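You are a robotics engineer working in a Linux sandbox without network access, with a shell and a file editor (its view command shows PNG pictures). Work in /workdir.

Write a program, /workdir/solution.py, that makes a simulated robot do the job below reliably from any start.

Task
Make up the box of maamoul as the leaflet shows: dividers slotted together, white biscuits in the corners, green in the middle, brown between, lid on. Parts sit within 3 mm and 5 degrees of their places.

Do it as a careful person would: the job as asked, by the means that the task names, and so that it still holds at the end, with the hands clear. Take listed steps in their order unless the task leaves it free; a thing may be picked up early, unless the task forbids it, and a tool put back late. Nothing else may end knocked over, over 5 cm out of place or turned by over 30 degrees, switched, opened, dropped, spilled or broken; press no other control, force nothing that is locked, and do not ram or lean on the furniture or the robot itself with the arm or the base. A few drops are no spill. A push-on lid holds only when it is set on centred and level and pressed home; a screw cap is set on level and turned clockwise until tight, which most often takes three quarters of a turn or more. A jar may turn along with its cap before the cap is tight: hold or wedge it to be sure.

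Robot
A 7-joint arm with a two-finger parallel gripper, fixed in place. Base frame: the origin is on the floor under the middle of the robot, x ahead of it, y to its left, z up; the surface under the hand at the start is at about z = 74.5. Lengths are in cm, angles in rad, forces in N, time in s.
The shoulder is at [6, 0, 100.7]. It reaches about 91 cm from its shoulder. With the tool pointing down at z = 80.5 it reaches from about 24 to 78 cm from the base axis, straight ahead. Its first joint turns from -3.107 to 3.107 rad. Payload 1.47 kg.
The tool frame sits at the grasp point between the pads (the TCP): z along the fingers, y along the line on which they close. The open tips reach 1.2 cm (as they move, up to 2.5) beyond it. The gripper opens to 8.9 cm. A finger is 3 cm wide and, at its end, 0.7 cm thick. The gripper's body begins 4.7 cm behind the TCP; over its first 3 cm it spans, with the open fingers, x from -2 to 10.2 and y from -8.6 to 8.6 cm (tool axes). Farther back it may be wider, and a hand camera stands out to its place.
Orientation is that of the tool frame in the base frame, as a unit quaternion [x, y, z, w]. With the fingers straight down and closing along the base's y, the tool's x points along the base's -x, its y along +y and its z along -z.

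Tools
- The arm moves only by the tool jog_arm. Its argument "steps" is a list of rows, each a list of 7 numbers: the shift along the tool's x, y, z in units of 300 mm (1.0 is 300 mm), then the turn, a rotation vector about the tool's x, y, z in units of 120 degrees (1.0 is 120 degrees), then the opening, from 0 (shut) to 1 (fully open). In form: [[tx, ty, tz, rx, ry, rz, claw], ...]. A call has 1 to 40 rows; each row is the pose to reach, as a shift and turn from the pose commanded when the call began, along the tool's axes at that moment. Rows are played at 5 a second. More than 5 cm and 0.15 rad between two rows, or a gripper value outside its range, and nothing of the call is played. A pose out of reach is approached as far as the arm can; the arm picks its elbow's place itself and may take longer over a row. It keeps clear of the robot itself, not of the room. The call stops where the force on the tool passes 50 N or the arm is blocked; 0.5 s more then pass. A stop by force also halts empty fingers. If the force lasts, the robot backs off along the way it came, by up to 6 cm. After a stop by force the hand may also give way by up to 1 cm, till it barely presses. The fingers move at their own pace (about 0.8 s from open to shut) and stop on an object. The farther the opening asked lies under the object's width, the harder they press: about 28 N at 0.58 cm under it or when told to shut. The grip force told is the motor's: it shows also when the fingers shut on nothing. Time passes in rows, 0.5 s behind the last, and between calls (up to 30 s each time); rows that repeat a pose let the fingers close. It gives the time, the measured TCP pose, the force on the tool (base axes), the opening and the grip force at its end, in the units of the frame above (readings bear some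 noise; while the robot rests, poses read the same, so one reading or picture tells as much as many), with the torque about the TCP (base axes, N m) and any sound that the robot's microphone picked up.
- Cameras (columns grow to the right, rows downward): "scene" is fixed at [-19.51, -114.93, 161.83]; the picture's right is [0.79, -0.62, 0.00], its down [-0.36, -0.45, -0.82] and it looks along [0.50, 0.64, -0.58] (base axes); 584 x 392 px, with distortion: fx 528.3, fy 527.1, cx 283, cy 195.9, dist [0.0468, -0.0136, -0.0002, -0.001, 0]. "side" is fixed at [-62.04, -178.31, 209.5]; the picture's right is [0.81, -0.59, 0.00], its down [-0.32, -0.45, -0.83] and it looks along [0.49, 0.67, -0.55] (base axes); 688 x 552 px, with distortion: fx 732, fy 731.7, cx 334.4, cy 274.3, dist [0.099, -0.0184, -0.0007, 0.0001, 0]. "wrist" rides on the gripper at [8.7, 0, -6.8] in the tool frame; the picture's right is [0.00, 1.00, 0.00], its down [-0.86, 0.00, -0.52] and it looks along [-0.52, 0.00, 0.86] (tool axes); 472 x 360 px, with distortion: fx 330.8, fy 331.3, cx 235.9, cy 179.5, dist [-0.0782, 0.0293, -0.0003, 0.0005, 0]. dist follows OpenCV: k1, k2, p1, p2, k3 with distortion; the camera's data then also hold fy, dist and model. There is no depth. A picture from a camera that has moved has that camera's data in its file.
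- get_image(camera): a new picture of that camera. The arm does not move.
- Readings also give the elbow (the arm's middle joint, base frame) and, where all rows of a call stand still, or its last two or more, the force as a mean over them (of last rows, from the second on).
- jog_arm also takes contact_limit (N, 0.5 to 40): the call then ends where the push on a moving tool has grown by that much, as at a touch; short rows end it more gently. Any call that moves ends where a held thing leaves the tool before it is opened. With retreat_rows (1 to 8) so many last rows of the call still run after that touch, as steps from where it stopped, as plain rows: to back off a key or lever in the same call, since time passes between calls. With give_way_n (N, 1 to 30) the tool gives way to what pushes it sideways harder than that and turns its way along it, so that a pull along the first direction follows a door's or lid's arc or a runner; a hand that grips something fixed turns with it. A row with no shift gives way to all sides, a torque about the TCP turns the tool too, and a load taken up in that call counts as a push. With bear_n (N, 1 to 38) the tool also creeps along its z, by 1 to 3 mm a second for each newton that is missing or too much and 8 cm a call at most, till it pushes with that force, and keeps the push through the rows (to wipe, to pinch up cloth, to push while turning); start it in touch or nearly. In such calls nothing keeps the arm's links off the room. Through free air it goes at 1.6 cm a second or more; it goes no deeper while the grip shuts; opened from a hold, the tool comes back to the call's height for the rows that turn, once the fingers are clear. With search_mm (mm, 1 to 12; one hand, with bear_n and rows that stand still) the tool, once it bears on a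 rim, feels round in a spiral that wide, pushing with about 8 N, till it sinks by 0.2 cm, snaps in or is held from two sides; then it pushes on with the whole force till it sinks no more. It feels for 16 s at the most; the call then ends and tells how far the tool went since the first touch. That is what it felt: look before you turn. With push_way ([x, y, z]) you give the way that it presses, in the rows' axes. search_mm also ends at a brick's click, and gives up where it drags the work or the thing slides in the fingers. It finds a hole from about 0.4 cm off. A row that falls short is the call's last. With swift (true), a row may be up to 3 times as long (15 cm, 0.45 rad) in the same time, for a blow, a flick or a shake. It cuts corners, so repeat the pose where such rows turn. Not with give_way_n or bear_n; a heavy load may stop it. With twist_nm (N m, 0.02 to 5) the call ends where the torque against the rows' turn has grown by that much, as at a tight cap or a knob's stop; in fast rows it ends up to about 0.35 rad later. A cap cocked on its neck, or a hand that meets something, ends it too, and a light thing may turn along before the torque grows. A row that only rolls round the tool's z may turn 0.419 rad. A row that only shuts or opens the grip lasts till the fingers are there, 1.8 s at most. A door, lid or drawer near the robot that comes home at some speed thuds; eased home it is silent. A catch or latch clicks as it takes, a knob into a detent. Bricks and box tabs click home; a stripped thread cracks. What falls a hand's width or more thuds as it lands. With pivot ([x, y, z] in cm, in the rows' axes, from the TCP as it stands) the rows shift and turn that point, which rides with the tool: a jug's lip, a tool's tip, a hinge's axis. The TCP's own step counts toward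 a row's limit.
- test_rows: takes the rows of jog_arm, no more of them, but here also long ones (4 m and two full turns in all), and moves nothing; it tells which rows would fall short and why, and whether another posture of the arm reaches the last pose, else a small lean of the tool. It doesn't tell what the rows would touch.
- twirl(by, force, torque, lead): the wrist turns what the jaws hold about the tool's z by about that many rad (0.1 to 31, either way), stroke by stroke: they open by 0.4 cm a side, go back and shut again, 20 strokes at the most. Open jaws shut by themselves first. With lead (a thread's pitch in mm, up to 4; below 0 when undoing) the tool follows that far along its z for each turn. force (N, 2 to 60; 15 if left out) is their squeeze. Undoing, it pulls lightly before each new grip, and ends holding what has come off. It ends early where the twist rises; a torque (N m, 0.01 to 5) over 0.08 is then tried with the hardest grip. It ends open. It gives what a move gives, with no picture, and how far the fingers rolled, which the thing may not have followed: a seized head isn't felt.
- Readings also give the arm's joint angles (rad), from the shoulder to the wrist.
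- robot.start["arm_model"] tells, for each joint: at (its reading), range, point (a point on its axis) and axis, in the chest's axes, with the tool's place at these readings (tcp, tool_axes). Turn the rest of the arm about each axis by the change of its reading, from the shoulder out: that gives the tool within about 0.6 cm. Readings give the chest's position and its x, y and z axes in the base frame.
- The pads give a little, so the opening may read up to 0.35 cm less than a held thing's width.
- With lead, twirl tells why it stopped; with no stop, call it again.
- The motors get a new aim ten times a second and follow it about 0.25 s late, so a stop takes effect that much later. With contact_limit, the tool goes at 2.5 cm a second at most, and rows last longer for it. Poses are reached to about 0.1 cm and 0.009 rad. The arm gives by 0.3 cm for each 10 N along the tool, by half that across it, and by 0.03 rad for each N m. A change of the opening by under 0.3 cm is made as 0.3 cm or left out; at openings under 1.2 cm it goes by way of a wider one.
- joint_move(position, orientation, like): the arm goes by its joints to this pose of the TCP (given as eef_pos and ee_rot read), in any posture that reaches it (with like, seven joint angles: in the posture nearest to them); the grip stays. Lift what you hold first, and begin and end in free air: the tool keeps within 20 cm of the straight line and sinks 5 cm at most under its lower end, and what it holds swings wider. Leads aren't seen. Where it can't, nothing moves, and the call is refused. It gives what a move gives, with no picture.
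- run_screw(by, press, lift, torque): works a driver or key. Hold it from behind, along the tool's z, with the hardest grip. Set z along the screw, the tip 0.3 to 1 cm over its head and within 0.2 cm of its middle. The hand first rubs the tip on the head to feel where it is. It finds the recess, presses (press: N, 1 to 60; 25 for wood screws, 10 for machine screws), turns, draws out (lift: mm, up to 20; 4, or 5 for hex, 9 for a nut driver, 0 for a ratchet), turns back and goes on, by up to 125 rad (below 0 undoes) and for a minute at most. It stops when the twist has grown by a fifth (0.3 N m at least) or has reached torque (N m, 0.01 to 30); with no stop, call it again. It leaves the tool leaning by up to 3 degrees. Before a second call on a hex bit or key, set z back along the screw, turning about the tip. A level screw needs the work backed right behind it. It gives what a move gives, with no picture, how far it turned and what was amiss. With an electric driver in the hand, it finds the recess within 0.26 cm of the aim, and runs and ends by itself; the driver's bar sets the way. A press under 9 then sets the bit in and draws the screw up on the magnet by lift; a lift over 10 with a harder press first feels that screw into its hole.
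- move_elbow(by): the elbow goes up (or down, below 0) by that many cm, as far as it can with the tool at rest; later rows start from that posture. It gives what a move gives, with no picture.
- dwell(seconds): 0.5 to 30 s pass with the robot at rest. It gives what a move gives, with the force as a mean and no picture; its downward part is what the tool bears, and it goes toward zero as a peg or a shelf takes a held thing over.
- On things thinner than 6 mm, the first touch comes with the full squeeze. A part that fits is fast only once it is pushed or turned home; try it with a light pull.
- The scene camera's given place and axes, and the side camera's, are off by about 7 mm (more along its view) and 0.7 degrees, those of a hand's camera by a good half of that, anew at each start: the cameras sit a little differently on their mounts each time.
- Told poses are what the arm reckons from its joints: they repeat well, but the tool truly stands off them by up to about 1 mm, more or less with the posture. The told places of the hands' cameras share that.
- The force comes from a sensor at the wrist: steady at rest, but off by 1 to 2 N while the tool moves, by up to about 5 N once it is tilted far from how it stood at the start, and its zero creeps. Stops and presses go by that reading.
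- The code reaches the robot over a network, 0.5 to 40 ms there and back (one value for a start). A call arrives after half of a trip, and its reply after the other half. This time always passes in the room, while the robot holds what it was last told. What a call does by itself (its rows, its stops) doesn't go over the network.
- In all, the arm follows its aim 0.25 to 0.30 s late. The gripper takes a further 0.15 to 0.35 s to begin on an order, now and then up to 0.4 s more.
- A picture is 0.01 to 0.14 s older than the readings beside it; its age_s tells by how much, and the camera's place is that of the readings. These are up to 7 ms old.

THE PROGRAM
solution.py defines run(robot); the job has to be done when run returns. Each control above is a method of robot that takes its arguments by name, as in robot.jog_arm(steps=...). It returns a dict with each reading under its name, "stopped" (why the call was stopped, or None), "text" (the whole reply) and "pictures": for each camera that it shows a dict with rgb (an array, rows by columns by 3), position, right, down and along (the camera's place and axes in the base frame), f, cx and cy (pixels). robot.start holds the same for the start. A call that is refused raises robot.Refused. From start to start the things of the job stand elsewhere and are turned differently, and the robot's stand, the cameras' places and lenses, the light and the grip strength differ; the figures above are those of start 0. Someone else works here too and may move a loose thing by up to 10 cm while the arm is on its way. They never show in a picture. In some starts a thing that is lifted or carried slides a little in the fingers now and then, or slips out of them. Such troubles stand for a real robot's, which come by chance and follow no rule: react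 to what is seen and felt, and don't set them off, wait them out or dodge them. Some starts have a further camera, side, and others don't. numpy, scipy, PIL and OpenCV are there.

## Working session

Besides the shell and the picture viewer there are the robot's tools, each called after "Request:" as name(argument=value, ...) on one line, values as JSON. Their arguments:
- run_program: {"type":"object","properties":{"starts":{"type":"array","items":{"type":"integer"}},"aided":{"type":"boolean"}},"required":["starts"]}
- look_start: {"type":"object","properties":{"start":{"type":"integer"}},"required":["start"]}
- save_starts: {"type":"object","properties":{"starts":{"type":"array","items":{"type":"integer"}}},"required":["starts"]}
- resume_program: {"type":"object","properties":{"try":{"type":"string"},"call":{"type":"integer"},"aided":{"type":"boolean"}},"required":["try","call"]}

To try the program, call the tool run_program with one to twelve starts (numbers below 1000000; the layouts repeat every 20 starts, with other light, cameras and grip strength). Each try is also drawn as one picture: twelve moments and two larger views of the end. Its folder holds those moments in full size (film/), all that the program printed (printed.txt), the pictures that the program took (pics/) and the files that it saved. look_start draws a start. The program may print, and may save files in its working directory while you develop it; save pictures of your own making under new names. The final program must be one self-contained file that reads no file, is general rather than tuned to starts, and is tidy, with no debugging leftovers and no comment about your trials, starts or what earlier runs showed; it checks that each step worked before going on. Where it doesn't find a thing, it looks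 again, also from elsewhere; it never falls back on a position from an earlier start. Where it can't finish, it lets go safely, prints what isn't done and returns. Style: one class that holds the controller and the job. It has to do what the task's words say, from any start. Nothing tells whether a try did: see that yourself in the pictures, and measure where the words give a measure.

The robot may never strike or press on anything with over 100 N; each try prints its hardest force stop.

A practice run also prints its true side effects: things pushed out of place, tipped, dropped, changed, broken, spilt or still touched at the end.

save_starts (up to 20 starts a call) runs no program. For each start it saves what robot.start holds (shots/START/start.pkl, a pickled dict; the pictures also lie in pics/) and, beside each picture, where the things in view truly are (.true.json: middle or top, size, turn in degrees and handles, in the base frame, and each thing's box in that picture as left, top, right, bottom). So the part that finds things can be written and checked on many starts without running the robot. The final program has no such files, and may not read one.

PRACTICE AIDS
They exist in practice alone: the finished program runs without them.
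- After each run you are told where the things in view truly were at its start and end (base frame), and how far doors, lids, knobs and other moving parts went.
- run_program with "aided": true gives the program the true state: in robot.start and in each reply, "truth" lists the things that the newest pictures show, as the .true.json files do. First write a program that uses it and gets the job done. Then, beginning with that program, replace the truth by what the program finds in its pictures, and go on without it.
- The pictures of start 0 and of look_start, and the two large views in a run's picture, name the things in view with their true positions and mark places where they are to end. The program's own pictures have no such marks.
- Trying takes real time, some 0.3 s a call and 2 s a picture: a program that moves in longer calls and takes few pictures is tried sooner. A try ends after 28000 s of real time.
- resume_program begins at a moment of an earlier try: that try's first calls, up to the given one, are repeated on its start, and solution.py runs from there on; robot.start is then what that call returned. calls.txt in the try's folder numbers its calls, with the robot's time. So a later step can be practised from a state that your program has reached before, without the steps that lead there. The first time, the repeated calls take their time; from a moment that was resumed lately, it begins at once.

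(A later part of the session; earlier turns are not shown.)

```bash
cd /workdir && cat src/vision.py
```

```text
"""Makes up the box of maamoul: long dividers, short dividers, biscuits, lid.

Lengths are in cm, angles in rad, forces in N, and poses are 4 x 4 matrices in
the base frame.  Things are found by matching their known edges to pictures.
"""
from types import SimpleNamespace

import cv2
import numpy as np
from numpy.linalg import inv, norm
from scipy import fft
from scipy.spatial.transform import Rotation

# The box, about the middle of its rim: half sizes and the grooves' places.
BOX_OUTER, BOX_GROOVED, BOX_INNER = (10.2, 9.3), (9.8, 8.9), (9.4, 8.5)
BOX_HEIGHT, BOX_DEPTH = 4.6, 4.0
GROOVE, GROOVE_WIDTH = (3.2, 2.9), 0.49
DIVIDER_HEIGHT, DIVIDER_THICKNESS, SLOT_WIDTH, CHAMFER = 2.6, 0.4, 0.46, 0.15
TABLE_HEIGHT, TRAY_FLOOR = 74.5, 0.5
LID_HEIGHT, LID_LIP, KNOB_WIDTH, KNOB_HEIGHT = 1.2, 0.6, 2.4, 2.1
BISCUIT_RADIUS = 1.95
UP = np.array([0.0, 0.0, 1.0])


# ---------------------------------------------------------------- geometry

def step(x=0.0, y=0.0, z=0.0, rx=0.0, ry=0.0, rz=0.0):
    """The pose with this shift and this rotation vector."""
    pose = np.eye(4)
    pose[:3, :3] = cv2.Rodrigues(np.array([rx, ry, rz], float))[0]
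    pose[:3, 3] = x, y, z
    return pose


def raised(pose, by):
    return step(z=by) @ pose


def apply(pose, points):
    return np.asarray(points, float) @ pose[:3, :3].T + pose[:3, 3]


def yaw_of(pose):
    return np.arctan2(-pose[0, 1], pose[1, 1])


def turn_of(pose):
    return Rotation.from_matrix(pose[:3, :3]).as_rotvec()


def tilt_of(pose):
    return np.arccos(min(1.0, abs(pose[2, 2])))


def apart(a, b):
    """The level distance between two poses."""
    return norm(a[:2, 3] - b[:2, 3])


def wrap(angle, period=2 * np.pi):
    return (angle + period / 2) % period - period / 2


def unit(vectors):
    return vectors / np.maximum(norm(vectors, axis=-1, keepdims=True), 1e-9)


def hidden(eye, points, blocks):
    """Which points lie behind one of the blocks (pairs of corners)."""
    if not len(blocks):
        return np.zeros(len(points), bool)
    corners = np.sort(np.array(blocks, float), axis=1) + [[0.02], [-0.02]]
    t = (corners[:, :, None] - points) / (eye - points + 1e-9)
    enter, leave = t.min(1).max(2), t.max(1).min(2)
    return ((leave > np.maximum(enter, 0)) & (enter < 1)).any(0)


# ------------------------------------------------------------------ shapes

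def edge_shape(lines, blocks=(), **more):
    """A shape of lines (start, end, samples, sign) and of opaque blocks.

    Sign 1 says that, seen from above, the brighter side is left of the line;
    sign 0 leaves it open.
    """
    points, along, signs = [], [], []
    for start, end, count, sign in lines:
        span = np.subtract(end, start)
        points += [start + span * (i + 0.5) / count for i in range(count)]
        along += [unit(span)] * count
        signs += [sign] * count
    return SimpleNamespace(points=np.array(points), along=np.array(along),
                           signs=np.array(signs), blocks=list(blocks),
                           round=False, **more)


def polygon(corners, count, sign=0):
    return [(a, b, count, sign) for a, b in zip(corners, corners[1:] + corners[:1])]


def rectangle(x, y, z, count, sign=0):
    return polygon([(x, y, z), (-x, y, z), (-x, -y, z), (x, -y, z)], count, sign)


def box_shape():
    lines = (rectangle(*BOX_OUTER, 0, 26) + rectangle(*BOX_INNER, 0, 30)
             + rectangle(*BOX_INNER, -BOX_DEPTH, 16))
    blocks = []
    for axis, side in ((0, 1), (0, -1), (1, 1), (1, -1)):
        def at(out, across, z):
            return (side * out, across, z) if axis == 0 else (across, side * out, z)

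        inner, back, outer = BOX_INNER[axis], BOX_GROOVED[axis], BOX_OUTER[axis]
        middles, end = (-GROOVE[1 - axis], GROOVE[1 - axis]), BOX_OUTER[1 - axis]
        cheeks = [m + s * GROOVE_WIDTH / 2 for m in middles for s in (-1, 1)]
        lines += [(at(back, m - 0.1, 0), at(back, m + 0.1, 0), 2, 0) for m in middles]
        lines += [(at(inner, c, 0), at(inner, c, -3.4), 8, 0) for c in cheeks]
        lines += [(at(inner + 0.1, c, 0), at(back - 0.1, c, 0), 2, 0) for c in cheeks]
        blocks.append((at(back, -end, 0), at(outer, end, -BOX_HEIGHT)))
        stops = [-end] + cheeks + [end]
        blocks += [(at(inner, a, 0), at(outer, b, -BOX_HEIGHT))
                   for a, b in zip(stops[::2], stops[1::2])]
    return edge_shape(lines, blocks, name="box", stands=BOX_HEIGHT, least=110, enough=0.6)


def divider_shape(name, length, slot, slots_up):
    """A divider about the middle of its top edge, with x along it."""
    end, t, h, c = length / 2, DIVIDER_THICKNESS / 2, DIVIDER_HEIGHT, CHAMFER
    mouth = SLOT_WIDTH / 2 + c
    whole = [(c - end, end - c)]
    pieces = [(c - end, -slot - mouth), (mouth - slot, slot - mouth), (slot + mouth, end - c)]
    tops, feet = (pieces, whole) if slots_up else (whole, pieces)
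    slot_z = (-0.2, -1.2) if slots_up else (-1.4, -2.4)
    lines = []
    for s in (1, -1):
        lines += [((s * b, s * t, 0), (s * a, s * t, 0), round(4 * (b - a)), 1)
                  for a, b in tops]
        lines += [((a, s * t, -h), (b, s * t, -h), round(2 * (b - a)), 0) for a, b in feet]
        lines.append(((s * end, -0.1, c - h), (s * end, 0.1, c - h), 3, 0))
        lines += [((s * (b + c), -s * 0.1, -c), (s * (b + c), s * 0.1, -c), 4, 1) for _, b in tops]
        for y in (t, -t):
            lines.append(((s * end, y, -0.3), (s * end, y, 0.3 - h), 5, 0))
            lines += [((s * x, y, slot_z[0]), (s * x, y, slot_z[1]), 2, 0)
                      for x in (slot - SLOT_WIDTH / 2, slot + SLOT_WIDTH / 2)]
    blocks = [((-end, -t, -h / 2), (end, t, -h))] + [((a, -t, 0), (b, t, -h)) for a, b in tops]
    skin = np.array([(x, 0, 0) for a, b in pieces for x in np.linspace(a + 0.2, b - 0.2, 8)])
    return edge_shape(lines, blocks, name=name, stands=h, end=end, slot=slot, skin=skin,
                      tint=(0.14, -0.3), least=40, enough=0.72)


def lid_shape():
    """The lid's inlay of stars and lines, about the middle of its top."""
    lines = []
    for x, y in ((9.33, 8.38), (8.70, 7.75)):
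        lines += rectangle(x + 0.1, y + 0.1, 0, 16, 1) + rectangle(x - 0.1, y - 0.1, 0, 16, -1)
    tips = np.tile([1.48, 0.87], 8) * np.exp(1j * np.pi / 8 * np.arange(16))
    for i, j in np.ndindex(5, 5):
        star = tips + 3.3 * (i - 2) + 2.95j * (j - 2)
        if (i, j) != (2, 2):
            lines += polygon([(p.real, p.imag, 0) for p in star], 1, 1)
    r = KNOB_WIDTH / 2
    blocks = [((-r, -r, 0), (r, r, KNOB_HEIGHT)),
              ((*BOX_OUTER, 0), (-BOX_OUTER[0], -BOX_OUTER[1], LID_LIP - LID_HEIGHT))]
    return edge_shape(lines, blocks, name="lid", stands=LID_HEIGHT, least=120, enough=0.68)


def biscuit_shape(name, heights, radii, **more):
    """A body of revolution, about the middle of its foot."""
    circle = np.exp(2j * np.pi * np.arange(48) / 48)
    cloud = np.array([(r * c.real, r * c.imag, z) for z, r in zip(heights, radii) for c in circle])
    skin = np.array([(r * c.real, r * c.imag, 1.3) for r in (0.7, 1.4) for c in circle[::4]])
    return SimpleNamespace(name=name, round=True, cloud=cloud, skin=skin, stands=0.0,
                           height=heights[-1], blocks=[((-1.9, -1.9, 0), (1.9, 1.9, 2))],
                           least=30, enough=0.36, **more)


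def outline(shape, eye):
    """Edge points, their directions and signs, for an eye in the shape's axes."""
    if not shape.round:
        return shape.points, shape.along, shape.signs
    sight = unit(shape.cloud.mean(0) - eye)
    a = unit(np.cross(sight, [1.0, 0.01, 0.0]))
    angles = 2 * np.pi * np.arange(56)[:, None] / 56
    outward = np.cos(angles) * a + np.sin(angles) * np.cross(sight, a)
    rays = shape.cloud - eye
    rim = (outward @ (rays / (rays @ sight)[:, None]).T).argmax(1)
    return shape.cloud[rim], np.cross(outward, sight), np.zeros(len(rim))


BOX = box_shape()
LONG = divider_shape("long divider", 19.5, GROOVE[0], slots_up=True)
SHORT = divider_shape("short divider", 17.7, GROOVE[1], slots_up=False)
LID = lid_shape()
WHITE = biscuit_shape("white biscuit", (0, 0.4, 1.2, 1.73, 2.12, 2.4, 2.6),
                      (1.79, 1.93, 1.87, 1.67, 1.37, 0.97, 0.4), tint=(0.04, -0.09), held_at=0.75)
BROWN = biscuit_shape("brown biscuit", (0, 0.4, 1.2, 1.55, 1.8, 1.95, 2.05),
                      (1.83, 1.98, 1.95, 1.87, 1.72, 1.5, 0.9), tint=(0.44, -0.54), held_at=0.9)
GREEN = biscuit_shape("green biscuit", (0, 0.4, 1.06, 1.48, 1.8, 2.03, 2.2),
                      (1.8, 1.97, 1.94, 1.85, 1.7, 1.46, 0.95), tint=(-0.14, -0.77), held_at=0.6)


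# ---------------------------------------------------------------- pictures

def make_view(picture):
    """A picture with its camera; screens lists (pose, blocks) that hide things."""
    u, _, vt = np.linalg.svd(np.array([picture[k] for k in ("right", "down", "along")]).T)
    camera = step(*picture["position"])
    camera[:3, :3] = u @ vt
    return SimpleNamespace(rgb=np.float32(picture["rgb"]), camera=camera, screens=[],
                           focal=np.array([picture["f"], picture.get("fy", picture["f"])]),
                           centre=np.array([picture["cx"], picture["cy"]]),
                           dist=picture.get("dist", np.zeros(5)))


def project(view, points, camera=None):
    seen = apply(inv(view.camera if camera is None else camera), points)
    flat = np.clip(seen[..., :2] / np.maximum(seen[..., 2:], 1e-3), -1.2, 1.2)
    x, y = flat[..., 0], flat[..., 1]
    k1, k2, p1, p2, k3 = view.dist
    r2 = x * x + y * y
    bulge = 1 + r2 * (k1 + r2 * (k2 + r2 * k3)) + 2 * (p1 * y + p2 * x)
    return np.stack([x * bulge + p2 * r2, y * bulge + p1 * r2], -1) * view.focal + view.centre


def in_sight(view, points, margin=3):
    pixels = project(view, points)
    size = np.array(view.rgb.shape[1::-1])
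    seen = ((pixels > margin) & (pixels < size - 1 - margin)).all(1)
    for pose, blocks in view.screens:
        back = inv(pose)
        seen[seen] = ~hidden(apply(back, view.camera[:3, 3]), apply(back, points[seen]), blocks)
    return seen


def colours(view, pixels):
    grid = np.float32(pixels).reshape(len(pixels), -1, 2)
    found = cv2.remap(view.rgb, grid, None, cv2.INTER_CUBIC, borderMode=cv2.BORDER_REPLICATE)
    return np.maximum(found, 0).reshape(pixels.shape[:-1] + (3,))


def tint_of(rgb):
    """Red and blue against green, as logarithms: a colour without its brightness."""
    return np.log((rgb[..., ::2] + 1) / (rgb[..., 1:2] + 1))


def visible_edges(view, shape, pose, margin=3):
    """The shape's edge points in sight, with their pixels, normals and signs."""
    eye = apply(inv(pose), view.camera[:3, 3])
    points, along, signs = outline(shape, eye)
    pixels = project(view, apply(pose, points))
    tangents = project(view, apply(pose, points + 0.1 * along)) - pixels
    keep = in_sight(view, apply(pose, points), margin)
    keep &= norm(np.cross(along, unit(points - eye)), axis=1) > 0.2
    if not shape.round:
        keep &= ~hidden(eye, points, shape.blocks)
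    if hasattr(shape, "end"):
        # Over a side that shows only as a sliver, a top edge is too like the foot's.
        side_shows = (unit(eye - points) * np.cross(along, UP)).sum(1) * signs
        keep &= (side_shows <= 0) | (side_shows > 0.15)
    normals = unit(tangents)[:, ::-1] * [1, -1]
    return points[keep], pixels[keep], normals[keep], signs[keep]


def nearest_edges(view, pixels, normals, signs, reach, by_tint=False):
    """The offset along each normal to the best edge there, and its strength."""
    offsets = np.arange(-reach - 1, reach + 1.1, 0.5)
    sideways = (normals[:, ::-1] * [1, -1])[:, None, None] * np.arange(-1.5, 2)[:, None]
    grid = (pixels[:, None] + normals[:, None] * offsets[:, None])[:, :, None] + sideways
    profile = colours(view, grid).mean(2)
    if by_tint:
        profile = np.dstack([150 * tint_of(profile), 0.3 * profile.mean(2)])
    change = profile[:, 2:] - profile[:, :-2]
    strength = norm(change, axis=2) * (change.sum(2) * signs[:, None] >= 0)
    before, here, after = strength[:, :-2], strength[:, 1:-1], strength[:, 2:]
    offsets = offsets[2:-2]
    peaks = here * (here > before) * (here >= after)
    best = np.arange(len(pixels)), (peaks * np.exp(-0.5 * (offsets / reach) ** 2)).argmax(1)
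    bend = np.minimum(before[best] - 2 * here[best] + after[best], -1e-6)
    return offsets[best[1]] + np.clip(0.25 * (before[best] - after[best]) / bend, -1, 1), peaks[best]


def fit(views, shape, pose, play, reaches=(6, 4, 2, 2), mount_play=(0,) * 6):
    """Lays a shape's edges on those of the pictures.

    Play says how far the pose may be off along and about its own axes, and
    mount_play the same for the camera.  Gives the pose and the camera's correction.
    """
    play = np.r_[play, mount_play]
    free = np.flatnonzero(play)
    change = np.zeros(12)
    for reach in reaches:
        matches = []
        for view in views:
            shifted = SimpleNamespace(**{**vars(view), "camera": view.camera @ step(*change[6:])})
            points, pixels, normals, signs = visible_edges(shifted, shape, pose @ step(*change[:6]))
            if len(points):
                offsets, strength = nearest_edges(view, pixels, normals, signs, reach, shape.round)
                matches.append((view, points, pixels + normals * offsets[:, None], normals,
                                np.clip((strength - 2) / 12, 0, 1)))
        if not matches:
            break

        def errors(trial):
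            thing, mount = pose @ step(*trial[:6]), step(*trial[6:])
            return np.concatenate([((project(v, apply(thing, p), v.camera @ mount) - e) * n).sum(1)
                                   for v, p, e, n, _ in matches])

        trust = np.concatenate([match[4] for match in matches])
        error = errors(change)
        slope = np.array([errors(change + 1e-5 * e) - error for e in np.eye(12)[free]]).T / 1e-5
        stiffness, move = 1 / play[free] ** 2, np.zeros(len(free))
        for scale in reach * np.array([1, 0.6, 0.4, 0.3, 0.2, 0.2]):
            scale = max(scale, 1.2) if shape.round else scale
            weighted = slope.T * trust / (1 + ((error + slope @ move) / scale) ** 2)
            move = -np.linalg.solve(weighted @ slope + np.diag(stiffness),
                                    weighted @ error + stiffness * change[free])
        change[free] += move
    return pose @ step(*change[:6]), step(*change[6:])


def agreement(view, shape, pose):
    """How well a picture's edges follow the shape's: about 0 by chance, 1 at best."""
    _, pixels, normals, signs = visible_edges(view, shape, pose)
    if not len(pixels):
        return 0.0
    across, along = (colours(view, pixels + 0.8 * way) - colours(view, pixels - 0.8 * way)
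                     for way in (normals, normals[:, ::-1] * [1, -1]))
    a, b = (across ** 2).sum(1), (along ** 2).sum(1)
    match = (a - b) / (a + b + 40)
    match = np.where(across.sum(1) * signs < 0, -abs(match), match)
    return match.sum() / max(len(match), shape.least)


def skin_match(view, shape, pose):
    """The share of the shape's surface in sight that has the shape's colour."""
    points = apply(pose, shape.skin)
    seen = in_sight(view, points)
    alike = norm(tint_of(colours(view, project(view, points))) - shape.tint, axis=1) < 0.22
    return (alike & seen).sum() / max(seen.sum(), 6)


def shows(view, shape, pose):
    """Whether the picture bears out that the shape has this pose."""
    return (agreement(view, shape, pose) > shape.enough
            and (not hasattr(shape, "skin") or skin_match(view, shape, pose) > 0.75))


def from_above(view, centre, span, cell):
    """The picture laid on a level square: colours, what is in sight, and the points."""
    ticks = (np.arange(fft.next_fast_len(round(span / cell))) * cell) - span / 2
    points = centre + np.stack([*np.meshgrid(ticks, ticks, indexing="ij"),
                                np.zeros((len(ticks),) * 2)], -1)
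    seen = in_sight(view, points.reshape(-1, 3)).reshape(points.shape[:2])
    return colours(view, project(view, points)), seen, points


def guesses(view, shape, centre, span, count, cell=0.2):
    """The likeliest level poses of a shape within a square, at its centre's height."""
    if shape.round:
        facing = np.exp(2j * np.pi * np.arange(64) / 64)
        spots, signs, yaws, lift = BISCUIT_RADIUS * facing, 0, [0.0], 0.9
    else:
        top = abs(shape.points[:, 2]) < 0.2
        spots, facing = shape.points[top] @ [1, 1j, 0], shape.along[top] @ [1j, -1, 0]
        signs, yaws, lift = shape.signs[top], np.radians(np.arange(0, 180, 10 * cell)), 0.0
    rgb, seen, points = from_above(view, centre + lift * UP, span, cell)
    dx, dy = np.gradient(cv2.GaussianBlur(np.log(rgb + 20), (0, 0), 0.8), axis=(0, 1))
    slopes = (dx + 1j * dy) * seen[..., None]
    if np.any(signs):
        power, field = 1, slopes.sum(2) / (abs(slopes.sum(2)) + 0.2)
    else:
        power, field, signs = 2, (slopes ** 2).sum(2) / ((abs(slopes) ** 2).sum(2) + 0.003), 1
    spectrum = fft.fft2(np.complex64(field))
    best, best_yaw = np.full(seen.shape, -np.inf), np.zeros(seen.shape)
    for yaw in yaws:
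        turned = np.round(spots * np.exp(1j * yaw) / cell)
        stencil = np.zeros(seen.shape, np.complex64)
        np.add.at(stencil, (turned.real.astype(int), turned.imag.astype(int)),
                  signs * (facing * np.exp(1j * yaw)) ** power)
        score = fft.ifft2(spectrum * fft.fft2(stencil).conj()).real
        best_yaw[score > best] = yaw
        best = np.maximum(best, score)
    peaks = np.flatnonzero(best >= cv2.dilate(best, np.ones((5, 5))))
    peaks = peaks[np.argsort(-best.flat[peaks])[:count]]
    return [step(*points.reshape(-1, 3)[i] - lift * UP, rz=best_yaw.flat[i]) for i in peaks]


def sightings(view, shape, centre, span, count):
    """The poses, best first, at which the picture shows such things standing level."""
    play = (1, 1, 0.2, 0, 0, 0 if shape.round else 0.1)
    poses = [fit([view], shape, guess, play)[0] for guess in guesses(view, shape, centre, span, count)]
    found = []
    for pose in sorted(poses, key=lambda p: -agreement(view, shape, p)):
        if shows(view, shape, pose) and all(apart(pose, other) > 3 for other in found):
            found.append(pose)
    return found
```

```bash
cd /workdir && cat src/job.py
```

```text
# ---------------------------------------------------------------- the hand
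# The hand's frame is the tool's turned over: x toward the camera, z up the fingers.

OVER = np.diag([1.0, -1.0, -1.0, 1.0])
EYE = np.array([[0, -0.8559, -0.5171, 8.655], [-1, 0, 0, 0], [0, 0.5171, -0.8559, 6.85], [0, 0, 0, 1]])
SHOULDER = np.array([6.0, 0.0, 100.7])
FULL_OPENING = 8.9
RIB_START = 0.75  # A finger is twice as thick from this far above its tip.
MOST_STRETCH, MOST_TWIST = 63.8, 2.55
ATTEMPTS = 6


def tip_reach(opening):
    return np.interp(opening, [2, 3.9, 4.5, 6, FULL_OPENING], [2.42, 2.32, 2.24, 2.0, 1.2])


def finger_blocks(opening):
    inner, tip = opening / 2, tip_reach(opening) + 0.2
    return [block for s in (1, -1) for block in (
        ((-1.75, s * (inner - 0.15), -tip), (1.75, s * (inner + 0.95), 6)),
        ((-1.75, s * inner, 2 - tip), (1.75, s * (inner + 2.2), 6)))]


def bearing(pose):
    return np.arctan2(pose[1, 3], pose[0, 3] - SHOULDER[0])


def twist(hand):
    """How far the wrist is turned from having the camera away from the robot."""
    return wrap(yaw_of(hand) - bearing(hand))


def stretch(hand):
    """The distance from the shoulder to the wrist that this pose takes."""
    flange = apply(hand, 24.7 * UP) - SHOULDER
    return norm(flange - 7.6 * unit(np.cross(np.cross(UP, flange), hand[:3, 2])))


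def facing(place, turn=0.0):
    """The level pose at this place whose x points away from the robot, plus a turn."""
    return step(*place[:3, 3], rz=bearing(place) + turn)


def least_twisted(pose, hand_on_thing=np.eye(4)):
    """A thing's pose or its half turn, whichever is easier on the wrist that holds it."""
    return min(pose, pose @ step(rz=np.pi), key=lambda p: abs(twist(p @ hand_on_thing)))


def leaned(tips, opening):
    """The hand with its fingertips at a pose, leaning no more than reach demands."""
    for lean in np.arange(0, 0.56, 0.05):
        hand = tips @ step(ry=-lean) @ step(z=tip_reach(opening))
        if stretch(raised(hand, 7)) < MOST_STRETCH:
            return hand
    return None


def viewpoint(place, distance, lean):
    """A hand within reach whose camera, on the place's x side, looks at the place."""
    hand = place @ step(ry=-lean) @ step(*-apply(EYE, distance * UP))
    while stretch(hand) > MOST_STRETCH:
        hand[:3, 3] -= facing(hand)[:3, 0]
    return hand


def path(start, end, stride):
    """Poses on the straight way between two hands, turning the way the wrist can."""
    def parts(hand):
        heading = bearing(hand) + twist(hand)
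        return np.r_[hand[:3, 3], heading, turn_of(step(rz=-heading) @ hand)]

    a, b = parts(start), parts(end)
    count = int(max(norm((b - a)[:3]) / stride, norm((b - a)[3:]) / 0.13)) + 1
    return [step(*p[:3], rz=p[3]) @ step(0, 0, 0, *p[4:]) for p in np.linspace(a, b, count + 1)[1:]]


class MaamoulPacker:
    """The arm's controller and the job."""

    def __init__(self, robot):
        self.robot = robot
        self.state = robot.start
        self.hand = make_view(robot.start["pictures"]["wrist"]).camera @ inv(EYE)
        self.reading_bias = self.hand[:3, 3] - robot.start["eef_pos"]
        self.aim, self.opening = self.hand, FULL_OPENING
        self.mount = np.eye(4)
        self.table = TABLE_HEIGHT
        self.box = None
        self.last_seen = {}
        self.packed = []
        self.held = None

    # ------------------------------------------------------------ moving

    def note(self, reply, aim):
        """Takes in a reply; rows count from the commanded pose, so that is kept track of."""
        self.state = reply
        hand = step(*reply["eef_pos"] + self.reading_bias)
        hand[:3, :3] = Rotation.from_quat(reply["ee_rot"]).as_matrix()
        self.hand = hand @ OVER
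        lag = inv(self.hand) @ aim
        self.aim = self.hand @ step(*np.clip(lag[:3, 3], -0.08, 0.08),
                                    *np.clip(turn_of(lag), -0.007, 0.007))

    def jog(self, poses, openings=None, **options):
        """Plays poses as rows; tells whether they were played to the end."""
        rows = []
        for pose, opening in zip(poses, openings or [self.opening] * len(poses)):
            change = OVER @ inv(self.aim) @ pose @ OVER
            rows.append(np.r_[change[:3, 3] / 30, turn_of(change) / np.radians(120),
                              opening / FULL_OPENING].tolist())
        self.note(self.robot.jog_arm(steps=rows, **options), poses[-1])
        if self.state["stopped"]: trace("stop", self.state["stopped"][:40], brief(self.hand), self.state["force"])  #D
        return not self.state["stopped"]

    def go(self, *hands, stride=3.5):
        """Moves through free air by way of these poses."""
        poses = [pose for a, b in zip((self.aim,) + hands, hands) for pose in path(a, b, stride) + [b]]
        return all(self.jog(poses[i:i + 22]) for i in range(0, len(poses), 22))

    def travel(self, hand, height=11.0):
        """Goes to a pose, crossing no lower than this height over the table."""
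        ends = [raised(end, max(0, self.table + height - end[2, 3])) for end in (self.aim, hand)]
        return self.go(*ends, hand)

    def rise(self, height):
        """Goes straight up, if the hand is under this height over the table."""
        if self.aim[2, 3] < self.table + height - 0.5:
            self.go(raised(self.aim, self.table + height - self.aim[2, 3]), stride=2)

    def feel(self, hand, force, stride=0.3):
        """Moves slowly to a pose unless it meets this force; tells whether it got there."""
        poses = path(self.aim, hand, stride)
        return all(self.jog(poses[i:i + 40], contact_limit=force) for i in range(0, len(poses), 40))

    def settle(self, hand):
        """Goes to a pose as exactly as the arm's steps allow."""
        self.go(hand)
        for _ in range(3):
            miss = inv(self.hand) @ hand
            if norm(miss[:2, 3]) + 9 * abs(yaw_of(miss)) < 0.1:
                break
            self.jog([self.aim @ step(*0.6 * miss[:3, 3], *0.6 * turn_of(miss))])

    def grip(self, *openings):
        self.jog([self.aim] * len(openings), openings)
        self.opening = openings[-1]

    def rest(self):
        """Brings the hand up and back, with the elbow upright and the camera outward."""
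        heading = bearing(self.hand)
        hand = step(*SHOULDER, rz=heading) @ step(x=36, z=9)
        reply = self.robot.joint_move(
            position=(hand[:3, 3] - self.reading_bias).tolist(),
            orientation=Rotation.from_matrix((hand @ OVER)[:3, :3]).as_quat().tolist(),
            like=[float(heading), -0.4, 0.0, 2.05, 0.0, 1.48, 0.0])
        self.note(reply, hand)

    # ----------------------------------------------------------- looking

    def look(self):
        view = make_view(self.robot.get_image(camera="wrist")["pictures"]["wrist"])
        self.hand = view.camera @ inv(EYE)
        view.camera = view.camera @ self.mount
        view.screens = [(self.hand, finger_blocks(self.state["opening"]))]
        return view

    def look_from(self, hand):
        if abs(apply(inv(facing(self.hand)), self.state["elbow"])[1]) > 12 and not self.held:
            trace("elbow", self.state["joint angles"])  #D
            self.rise(20)
            self.rest()
        self.travel(hand)
        return self.look()

    def standing(self, view, shape, count=4):
        """The things of this shape that a picture shows standing on the table or a tray."""
        height = self.table + shape.stands + (0 if shape is BOX else TRAY_FLOOR)
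        eye, along = view.camera[:3, 3], view.camera[:3, 2]
        distance = (height - eye[2]) / along[2]
        return sightings(view, shape, eye + distance * along, 24 + distance, count)

    def views_for(self, shape):
        """Pictures of where the shape was last seen, then of all round the work."""
        place = self.last_seen[shape.name]
        if not self.held:
            self.rise(10)
            self.opening = FULL_OPENING
        yield self.look_from(viewpoint(facing(place), 34, 0.4))
        for place in (place, *(self.last_seen[s.name] for s in (BOX, WHITE, LID))):
            for turn in (0, -1.2, -2.3, 1.2, 2.3):
                trace("searching", shape.name, turn)  #D
                yield self.look_from(viewpoint(facing(place, turn) @ step(x=-7), 36, 0.1))

    def find(self, shape):
        """Looks for things of this shape that are not packed yet; gives them and the picture."""
        for view in self.views_for(shape):
            found = [pose for pose in self.standing(view, shape, 20 if shape.round else 6)
                     if not self.is_packed(shape, pose) and self.is_whole(view, shape, pose)]
            if found:
                self.last_seen[shape.name] = found[0]
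                trace("found", shape.name, [(brief(p), round(agreement(view, shape, p), 2)) for p in found])  #D
                return found, view
        raise RuntimeError(f"no {shape.name} is to be seen")

    def is_packed(self, shape, pose):
        return any(other.round == shape.round and apart(self.box @ seat, pose) < 1.5
                   for other, seat in self.packed)

    @staticmethod
    def is_whole(view, shape, pose):
        """Whether a divider ends where it should, which tells long from short."""
        if not hasattr(shape, "end"):
            return True
        points = apply(pose, [(s * (shape.end + d), 0, -0.05) for d in (-0.5, 0.5) for s in (1, -1)])
        light = colours(view, project(view, points))[:, 0]
        return in_sight(view, points).all() and (light[:2] > 1.12 * light[2:]).all()

    def see_box(self, view):
        """Follows the box in a picture; tells whether it shows."""
        view = SimpleNamespace(**vars(view))
        view.screens = view.screens + [(self.box @ seat, shape.blocks) for shape, seat in self.packed]
        if self.held:
            view.screens.append((self.hand @ self.held.pose, self.held.shape.blocks))
        level = step(*self.box[:2, 3], self.table + BOX_HEIGHT, rz=yaw_of(self.box))
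        pose, _ = fit([view], BOX, level, (0.5, 0.5, 0.03, 0, 0, 0.05))
        trace("box", brief(pose), round(agreement(view, BOX, pose), 2))  #D
        if not shows(view, BOX, pose):
            view.screens = view.screens[:1]
            found = self.standing(view, BOX)
            if not found:
                return False
            pose = min(found[0], found[0] @ step(rz=np.pi), key=lambda p: abs(yaw_of(inv(level) @ p)))
            trace("BOX MOVED", brief(pose))  #D
        self.box = self.last_seen[BOX.name] = pose
        return True

    def look_at_box(self):
        for view in self.views_for(BOX):
            if self.see_box(view):
                return view
        raise RuntimeError("the box is not to be seen")

    def survey(self):
        """Finds the box and the lid roughly; then the box exactly, and how the camera sits."""
        self.rest()
        scene = make_view(self.robot.get_image(camera="scene")["pictures"]["scene"])

        def likeliest(shape):
            return guesses(scene, shape, np.array([50, 0, self.table + shape.stands]), 170, 12, 0.4)

        lid = likeliest(LID)[0]
        box = next((p for p in likeliest(BOX) if 18 < apart(p, lid) < 60), lid)
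        lid, box = step(*lid[:2, 3], self.table), step(*box[:2, 3], self.table)
        row = unit(box[:3, 3] - lid[:3, 3])
        self.last_seen = {shape.name: step(*offset * row) @ place for shape, place, offset in (
            (LID, lid, 0), (SHORT, lid, 14), (BOX, box, 0), (LONG, box, 20),
            (WHITE, box, 31), (BROWN, box, 31), (GREEN, box, 31))}
        box = self.find(BOX)[0][0]
        back = least_twisted(box @ step(rz=np.pi / 2))
        views = [self.look_from(viewpoint(back @ step(rz=turn) @ step(x=1.5), distance, lean))
                 for turn, distance, lean in ((0, 25, 0.55), (-2.0, 30, 0), (-1.6, 18, 0), (0, 21, -0.15),
                                              (1.6, 18, 0), (2.0, 30, 0))]
        self.box, self.mount = fit(views, BOX, back @ step(rz=-np.pi / 2), (2, 2, 2, 0, 0, 0.1),
                                   (14, 10, 7, 5, 3, 2, 2), (1, 1, 1, 0.02, 0.02, 0.02))
        self.table = self.box[2, 3] - BOX_HEIGHT
        for view in views:
            view.camera = view.camera @ self.mount
        trace("calibrated", brief(self.box), self.mount[:3, 3], np.degrees(turn_of(self.mount)), [round(agreement(v, BOX, self.box), 2) for v in views])  #D

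    # ----------------------------------------------------------- holding

    def take_hold(self, shape, pose):
        self.held = SimpleNamespace(shape=shape, pose=inv(self.hand) @ pose, source=pose)

    def see_held(self, view, play):
        """Follows the held thing in a picture; tells whether it is still in the hand."""
        shape = self.held.shape
        pose, _ = fit([view], shape, self.hand @ self.held.pose, play, (12, 8, 5, 3, 2))
        trace("held", shape.name, full(inv(self.hand) @ pose), round(agreement(view, shape, pose), 2), self.state["opening"], self.state["finger_force"])  #D
        if self.state["finger_force"] < 0.5 or not shows(view, shape, pose):
            return False
        self.held.pose = inv(self.hand) @ pose
        return True

    def holding_at(self, pose):
        """The hand that brings the held thing to a pose."""
        return pose @ inv(self.held.pose)

    def let_go(self, opening):
        self.grip(opening)
        self.held = None
        self.go(raised(self.aim, 6), stride=2)

    # ---------------------------------------------------------- dividers

    def take_divider(self, shape):
        found, _ = self.find(shape)
        pose = least_twisted(min(found, key=lambda p: apart(p, self.box)))
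        tips = step(z=-1.6, ry=-0.22)
        tips[0, 3] = shape.end - 0.8 - (tips @ step(z=tip_reach(0)) @ EYE @ self.mount)[0, 3]
        self.opening = 1.8
        view = self.look_from(viewpoint(pose @ step(x=1), 22, 0.22))
        pose, _ = fit([view], shape, pose, (0.5, 0.5, 0.1, 0, 0, 0.05))
        trace("near", brief(pose), round(agreement(view, shape, pose), 2))  #D
        hand = leaned(pose @ tips, 0)
        if hand is None or not shows(view, shape, pose):
            return False
        self.go(raised(hand, 2.8))
        view = self.look()
        pose, _ = fit([view], shape, pose, (0.03, 0.3, 0.03, 0, 0, 0.02))
        trace("above", brief(pose), round(agreement(view, shape, pose), 2))  #D
        if not (shows(view, shape, pose) and self.feel(leaned(pose @ tips, 0), 4)):
            return False
        self.grip(0.0)
        self.take_hold(shape, pose)
        self.held.pose[1, 3] = 0
        return self.go(raised(self.aim, 1.2), stride=0.6)

    def level_divider(self, seat):
        """Presses the held divider on the rim beside its seat, which levels it in the fingers."""
        sideways = unit(seat[:2, 3])
        wall = step(*sideways * BOX_GROOVED, DIVIDER_HEIGHT, rz=yaw_of(seat))
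        hand = self.holding_at(self.box @ wall)
        self.travel(raised(hand, 3), 0)
        self.feel(raised(hand, -1), 10, stride=0.2)
        self.held.pose = inv(self.hand) @ self.box @ wall
        trace("levelled", full(self.held.pose))  #D
        self.go(raised(self.aim, 1.5))

    def slot_in(self, seat):
        """Brings the held divider over its grooves and pushes it home."""
        seat = inv(self.box) @ least_twisted(self.box @ seat)
        for across, turn in ((0, 0), (0, 0), (0.08, 0), (-0.08, 0), (0, 0.008), (0, -0.008)):
            self.travel(self.holding_at(raised(self.box @ seat, BOX_DEPTH + 1.2)), 9.5)
            view = self.look()
            if not (self.see_held(view, (1, 0.1, 0, 0, 0, 0.01)) and self.see_box(view)):
                return False
            home = self.holding_at(self.box @ seat @ step(y=across, rz=turn))
            self.settle(raised(home, BOX_DEPTH + 1.0))
            trace("miss", full(inv(raised(home, 5)) @ self.hand))  #D
            free = self.state["force"][2]
            if self.feel(raised(self.aim, -2.0), 10, stride=0.2) and self.state["force"][2] < free + 2:
                trace("entered", self.state["force"], self.state["wrist_torque"])  #D
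                # Fingers on a short divider have to stay above the long one that they cross.
                lowest = home[2, 3] + (-0.6 if self.held.shape is LONG else 1.55)
                self.feel(raised(self.aim, lowest - self.aim[2, 3]), 12, stride=0.25)
                trace("short by", full(inv(home) @ self.hand), self.state["force"], self.state["wrist_torque"])  #D
                if self.hand[2, 3] < home[2, 3] + 2.2:
                    self.let_go(1.4)
                    return True
            trace("ON THE RIM", self.state["force"], self.state["wrist_torque"])  #D
            self.go(raised(self.aim, 2.5), stride=0.6)
            self.level_divider(seat)
        return False

    def press_divider(self, seat, along=0.0):
        """Pushes a divider down with the shut fingertips, set askew across its top edge."""
        tips = least_twisted(self.box @ seat @ step(x=along))
        hand = tips @ step(z=tip_reach(0), rz=-np.copysign(0.6, twist(tips)))
        self.opening = 0.0
        self.travel(raised(hand, 3.5), 0)
        self.feel(raised(hand, -0.6), 8, stride=0.25)
        trace("pressed", full(inv(hand) @ self.hand))  #D

    def inspect(self, shape, seat, play):
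        """Looks across a thing in the box; gives its offset from its seat, or None."""
        place = self.box @ seat
        if shape.round:
            view = self.look_from(viewpoint(facing(place) @ step(x=-2), 20, 0.3))
        else:
            view = self.look_from(viewpoint(least_twisted(place @ step(rz=np.pi / 2)), 24, 0))
        if not self.see_box(view):
            view = self.look_at_box()
        view.screens += [(self.box @ s, other.blocks) for other, s in self.packed + [(BOX, step())]]
        pose, _ = fit([view], shape, self.box @ seat, play, (12, 8, 5, 3, 2))
        trace("SEATED", shape.name, full(inv(self.box @ seat) @ pose), round(agreement(view, shape, pose), 2), skin_match(view, shape, pose))  #D
        return inv(self.box @ seat) @ pose if shows(view, shape, pose) else None

    def pack_divider(self, shape, seat):
        for _ in range(ATTEMPTS):
            if self.take_divider(shape):
                if not self.slot_in(seat):
                    break
                self.press_divider(seat)
                self.inspect(shape, seat, (0.03, 0.01, 1, 0, 0.1, 0))
                return
        raise RuntimeError(f"a {shape.name} does not go into its grooves")

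    # ---------------------------------------------------------- biscuits

    def biscuit_grasp(self, shape, pose, others):
        """The best hand for a biscuit, by the room for the fingers, and its merit."""
        best, merit = None, -np.inf
        neighbours = np.array([p[:3, 3] for p in others if apart(p, pose) > 2] + [SHOULDER])
        for turn in np.arange(-2.2, 2.21, 0.1):
            tips = raised(facing(pose, turn), shape.held_at)
            hand = leaned(tips, 2 * BISCUIT_RADIUS)
            if hand is None:
                continue
            near = abs(apply(inv(tips), neighbours)[:, :2])
            room = min(norm(np.maximum(abs(near - middle) - half, 0), axis=1).min()
                       for middle, half in (((0, 2.75), (1.5, 0.35)), ((0, 3.2), (0.4, 0.4))))
            overhang = max(0, apply(inv(self.box), apply(hand, (10, 0, 6)))[1] - 12)
            value = min(room - BISCUIT_RADIUS, 0.6) - 0.1 * abs(turn) - tilt_of(hand) - 0.03 * overhang
            if value > merit:
                best, merit = hand, value
        return best, merit

    def squeeze_gently(self):
        """Closes on a biscuit a hair's breadth at a time until it is just held."""
        width = 2 * BISCUIT_RADIUS - 0.02
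        for _ in range(9):
            self.grip(width + 0.45, width)
            force = self.state["finger_force"]
            trace("squeeze", round(width, 2), self.state["opening"], force)  #D
            if force > 2.2:
                return True
            width -= 0.07 if force < 0.8 else 0.04
        return False

    def take_biscuit(self, shape):
        found, view = self.find(shape)
        others = [p for kind in (WHITE, BROWN, GREEN) for p in self.standing(view, kind, 20)]
        pose = max(found, key=lambda p: self.biscuit_grasp(shape, p, others)[1])
        pose, _ = fit([view], shape, step(*pose[:2, 3], self.table + TRAY_FLOOR), (1, 1, 0, 0, 0, 0))
        hand, merit = self.biscuit_grasp(shape, pose, others)
        if hand is None:
            return False
        trace("grasp", brief(pose), brief(hand), round(merit, 2), round(twist(hand), 2))  #D
        self.opening = 4.8
        view = self.look_from(raised(hand, 3.0))
        seen, _ = fit([view], shape, pose, (1, 1, 0.03, 0, 0, 0), (9, 6, 4, 3))
        trace("above", brief(seen), round(agreement(view, shape, seen), 2))  #D
        if not shows(view, shape, seen):
            return False
        hand = seen @ inv(pose) @ hand
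        if not self.feel(hand, 3) and self.hand[2, 3] > hand[2, 3] + 0.4:
            return False
        view = self.look()
        seen, _ = fit([view], shape, seen, (1, 1, 0.03, 0, 0, 0), (9, 6, 4, 3))
        trace("between", brief(seen), round(agreement(view, shape, seen), 2))  #D
        if not (shows(view, shape, seen) and self.squeeze_gently()):
            self.grip(4.8)
            return False
        self.take_hold(shape, step(*seen[:3, 3], rz=yaw_of(self.hand)))
        self.held.pose[1, 3] = 0
        return True

    def set_in(self, shape, seat):
        """Lowers the held biscuit into its cell as far as the fingers fit, and lets go."""
        seat = seat @ step(rz=np.pi / 2)
        if not self.travel(self.holding_at(raised(self.box @ seat, BOX_DEPTH + 1.5)), 9.5):
            return False
        view = self.look()
        if not self.see_held(view, (0.5, 0.1, 0.03, 0, 0, 0)) or not self.see_box(view):
            return False
        hand = self.holding_at(self.box @ seat)
        rib = apply(hand, (-0.5, 0, RIB_START - tip_reach(2 * BISCUIT_RADIUS)))[2]
        ledge = self.box[2, 3] - (0 if seat[0, 3] else BOX_DEPTH - DIVIDER_HEIGHT)
        hand = raised(hand, ledge + 0.2 - rib)
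        self.feel(hand, 3)
        trace("release", full(inv(hand) @ self.hand))  #D
        self.let_go(self.opening + 0.45)
        return True

    def pack_biscuit(self, shape, seat):
        for _ in range(ATTEMPTS):
            if self.take_biscuit(shape):
                if not self.set_in(shape, seat):
                    trace("LOST")  #D
                    self.held = None
                    continue
                self.inspect(shape, seat, (1, 1, 0, 0, 0, 0))
                return
        raise RuntimeError(f"a {shape.name} could not be set into its cell")

    # --------------------------------------------------------------- lid

    def take_lid(self):
        pose = self.find(LID)[0][0]
        hand = leaned(raised(facing(pose), 0.6), KNOB_WIDTH)
        self.opening = 4.5
        view = self.look_from(raised(hand, 3))
        seen, _ = fit([view], LID, pose, (0.5, 0.5, 0.3, 0, 0, 0.05))
        trace("above", brief(seen), round(agreement(view, LID, seen), 2))  #D
        if not (shows(view, LID, seen) and self.feel(seen @ inv(pose) @ hand, 4)):
            return False
        self.grip(0.0)
        self.take_hold(LID, seen)
        return True

    def pack_lid(self, shape, seat):
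        for _ in range(ATTEMPTS):
            if self.take_lid():
                seat = least_twisted(self.box @ seat, inv(self.held.pose))
                self.travel(self.holding_at(raised(seat, 2)), 10.5)
                self.see_held(self.look(), (0.5, 0.5, 0.5, 0.1, 0.1, 0.1))
                home = self.holding_at(seat)
                self.settle(raised(home, 1.1))
                self.feel(raised(self.aim, -1.7), 10, stride=0.15)
                trace("short by", full(inv(home) @ self.hand), self.state["force"], self.state["wrist_torque"])  #D
                self.let_go(4.5)
                view = self.look_from(viewpoint(facing(seat), 30, 0.3))
                pose, _ = fit([view], LID, seat, (0.5, 0.5, 0.5, 0.1, 0.1, 0.1))
                trace("SEATED", full(inv(seat) @ pose), round(agreement(view, shape, pose), 2))  #D
                return
        raise RuntimeError("the lid does not go on")

    # --------------------------------------------------------------- job

    def run(self):
        top, pitch = DIVIDER_HEIGHT - BOX_DEPTH, 2 * np.array(GROOVE)
        steps = [(self.pack_divider, LONG, step(y=s * GROOVE[1], z=top)) for s in (1, -1)]
        steps += [(self.pack_divider, SHORT, step(x=s * GROOVE[0], z=top, rz=np.pi / 2)) for s in (1, -1)]
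        for shape, cells in ((WHITE, [(1, 1), (1, -1), (-1, 1), (-1, -1)]),
                             (BROWN, [(1, 0), (0, 1), (0, -1), (-1, 0)]), (GREEN, [(0, 0)])):
            steps += [(self.pack_biscuit, shape, step(*pitch * cell, -BOX_DEPTH)) for cell in cells]
        steps.append((self.pack_lid, LID, step(z=LID_HEIGHT - LID_LIP)))
        try:
            self.survey()
            for pack, shape, seat in steps:
                pack(shape, seat)
                self.packed.append((shape, seat))
            print("The box is made up.")
        except (RuntimeError, self.robot.Refused) as trouble:
            left = [shape.name for _, shape, _ in steps[len(self.packed):]]
            print(f"Stopped: {trouble}. Not in place: {', '.join(left)}.")


def run(robot):
    MaamoulPacker(robot).run()
```

```bash
cd /workdir && cat dev/tail.py dev/rp.py dev/tr.py dev/ed.py; ls runs; ls runs/* | head -60
```

```text
import pickle, time, traceback
np.set_printoptions(suppress=True, linewidth=220, precision=3, legacy="1.25")
LOG, TRACE = [], []
def brief(p): return '(%.2f %.2f %.2f y%.1f t%.1f)' % (*p[:3, 3], np.degrees(yaw_of(p)), np.degrees(tilt_of(p)))
def full(p): return '(%.2f %.2f %.2f | %.2f %.2f %.2f)' % (*p[:3, 3], *np.degrees(turn_of(p)))
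def trace(*a): TRACE.append('%d ' % len(LOG) + ' '.join(str(x) for x in a))
class Recorder:
    def __init__(s, robot): s.r = robot; s.start = robot.start; s.Refused = robot.Refused
    def __getattr__(s, name):
        def call(**kw):
            out = getattr(s.r, name)(**kw); LOG.append((name, kw, out)); return out
        return call
def run(robot):
    try: MaamoulPacker(Recorder(robot)).run()
    except Exception: print(traceback.format_exc()[-900:]); TRACE.append(traceback.format_exc())
    open('trace.txt', 'w').write('\n'.join(TRACE) + '\n')
    slim = lambda o: {**o, 'pictures': {c: {k: v for k, v in p.items() if k != 'rgb'} for c, p in (o.get('pictures') or {}).items()}}
    pickle.dump((slim(robot.start), [(n, k, slim(o)) for n, k, o in LOG]), open('log.pkl', 'wb'))
"""replay helpers: R=Run('008_start0'); R.view(call) gives the view of that call"""
import sys,pickle,glob,re,time,os
exec(open('/workdir/src/vision.py').read()+open('/workdir/src/job.py').read()+open('/workdir/dev/tail.py').read())
from PIL import Image
def draw(view,items=(),sc=2,text=''):
    im=cv2.resize(np.uint8(255*np.clip(view.rgb[:,:,::-1]/255.,0,1)**.7),None,fx=sc,fy=sc,interpolation=cv2.INTER_CUBIC)
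    for shape,pose in items:
        for u in visible_edges(view,shape,pose)[1]: cv2.circle(im,tuple(np.round((u+.5)*sc-.5).astype(int).tolist()),1,(255,255,0),-1)
    cv2.putText(im,str(text),(5,18),0,0.55,(0,255,255),1)
    return im
def sheet(ims,cols,out='/workdir/v/s.png'):
    ims=[cv2.resize(i,ims[0].shape[1::-1]) for i in ims]
    while len(ims)%cols: ims.append(ims[0]*0)
    cv2.imwrite(out,np.vstack([np.hstack(ims[i:i+cols]) for i in range(0,len(ims),cols)]))
class Run:
    def __init__(s,name):
        s.dir='/workdir/runs/%03d_start%d'%tuple(map(int,str(name).split('.'))); s.start,s.log=pickle.load(open(s.dir+'/log.pkl','rb'))
        for c,p in s.start['pictures'].items(): p['file']=f'{s.dir}/pics/000_{c}.png'
        files=sorted([f for f in glob.glob(s.dir+'/pics/*.png') if not os.path.basename(f).startswith('000')],key=lambda f:int(os.path.basename(f).split('_')[0]))
        s.pics=[i+1 for i,(n,k,o) in enumerate(s.log) if o['pictures']]
        assert len(files)==len(s.pics),(len(files),len(s.pics))
        for f,i in zip(files,s.pics): list(s.log[i-1][2]['pictures'].values())[0]['file']=f
        s.trace=open(s.dir+'/trace.txt').read(); s.mount=np.eye(4)
        m=re.search(r'calibrated \((.*?) y(.*?) t.*?\[(.*?)\] \[(.*?)\]',s.trace)
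        if m:
            f=lambda t:np.array(t.split(),float); s.mount=step(*f(m[3]),*np.radians(f(m[4]))); s.box=step(*f(m[1]),rz=np.radians(float(m[2])))
    def state(s,call): return next(o for n,k,o in s.log[:call][::-1] if 'eef_pos' in o)
    def view(s,call,mount=None):
        (c,p),=s.log[call-1][2]['pictures'].items(); v=make_view({**p,'rgb':np.array(Image.open(p['file']).convert('RGB'))}); v.truth=s.log[call-1][2].get('truth')
        if c=='wrist':
            v.hand=v.camera@inv(EYE); v.camera=v.camera@(s.mount if mount is None else mount); v.screens=[(v.hand,finger_blocks(s.state(call)['opening']))]
        return v
    def robot(s):
        def load(o): return {**o,'pictures':{c:{**p,'rgb':np.array(Image.open(p['file']).convert('RGB'))} for c,p in o['pictures'].items()}}
        it=iter(s.log)
        class Fake:
            start=load(s.start); Refused=KeyError
            def __getattr__(_,name):
                def call(**kw):
                    n,k,o=next(it,(None,)*3)
                    if n!=name: raise EOFError(f'{name} vs {n}')
                    return load(o)
                return call
        return Fake()
if __name__=='__main__':
    R=Run(sys.argv[1]); a,b=int(sys.argv[2]),int(sys.argv[3]); idx=[i for i in R.pics if a<=i<=b]
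    sc=float(sys.argv[4]) if len(sys.argv)>4 else 1
    sheet([draw(R.view(i),(),sc,i) for i in idx],min(len(idx),int(4.2/sc)))
"""tr.py RUN.START a b : calls with the truth of things that changed"""
import sys,pickle,numpy as np
s,log=pickle.load(open('/workdir/runs/%03d_start%d/log.pkl'%tuple(map(int,sys.argv[1].split('.'))),'rb'))
a,b=int(sys.argv[2]),int(sys.argv[3]); seen=set()
for i,(n,k,o) in enumerate(log):
    now={(x['name'][:7],tuple(x['centre']),x['yaw'],x['tilt']) for x in o.get('truth') or [] if 'leaflet' not in x['name'] and 'door' not in x['name']}
    if a<=i+1<=b: print(i+1,n[:5],o.get('eef_pos',''),o.get('opening',''),o.get('finger_force',''),o.get('force',''),(o['stopped'] or '')[:50],o.get('sound',''),*sorted(now-seen))
    seen|=now
import re
class F:
    def __init__(s,p): s.p=p; s.t=open(p).read()
    def r(s,a,b):
        assert s.t.count(a)==1,(s.t.count(a),a); s.t=s.t.replace(a,b); return s
    def d(s,name,new):
        """replace a whole def (method or function)"""
        m=re.search(r'^( *)(@staticmethod\n *)?def %s\(.*?(?=\n\n+\1[^ \n]|\n\n\n|\Z)'%name,s.t,re.S|re.M); assert m,name
        s.t=s.t[:m.start()]+new.strip('\n')+s.t[m.end():]; return s
    def w(s): open(s.p,'w').write(s.t)
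002_start0
003_start0
004_start0
006_start0
007_start0
008_start0
009_start0
010_start0
010_start1
011_start0
011_start1
runs/002_start0:
calls.txt
film
film.png
log.pkl
pics
printed.txt
solution.py

runs/003_start0:
calls.txt
film
film.png
log.pkl
pics
printed.txt
solution.py

runs/004_start0:
calls.txt
film
film.png
log.pkl
pics
printed.txt
solution.py

runs/006_start0:
calls.txt
film
film.png
log.pkl
pics
printed.txt
solution.py

runs/007_start0:
calls.txt
film
film.png
log.pkl
pics
printed.txt
solution.py

runs/008_start0:
calls.txt
film
film.png
log.pkl
pics
printed.txt
solution.py
trace.txt

runs/009_start0:
calls.txt
film
film.png
log.pkl
```

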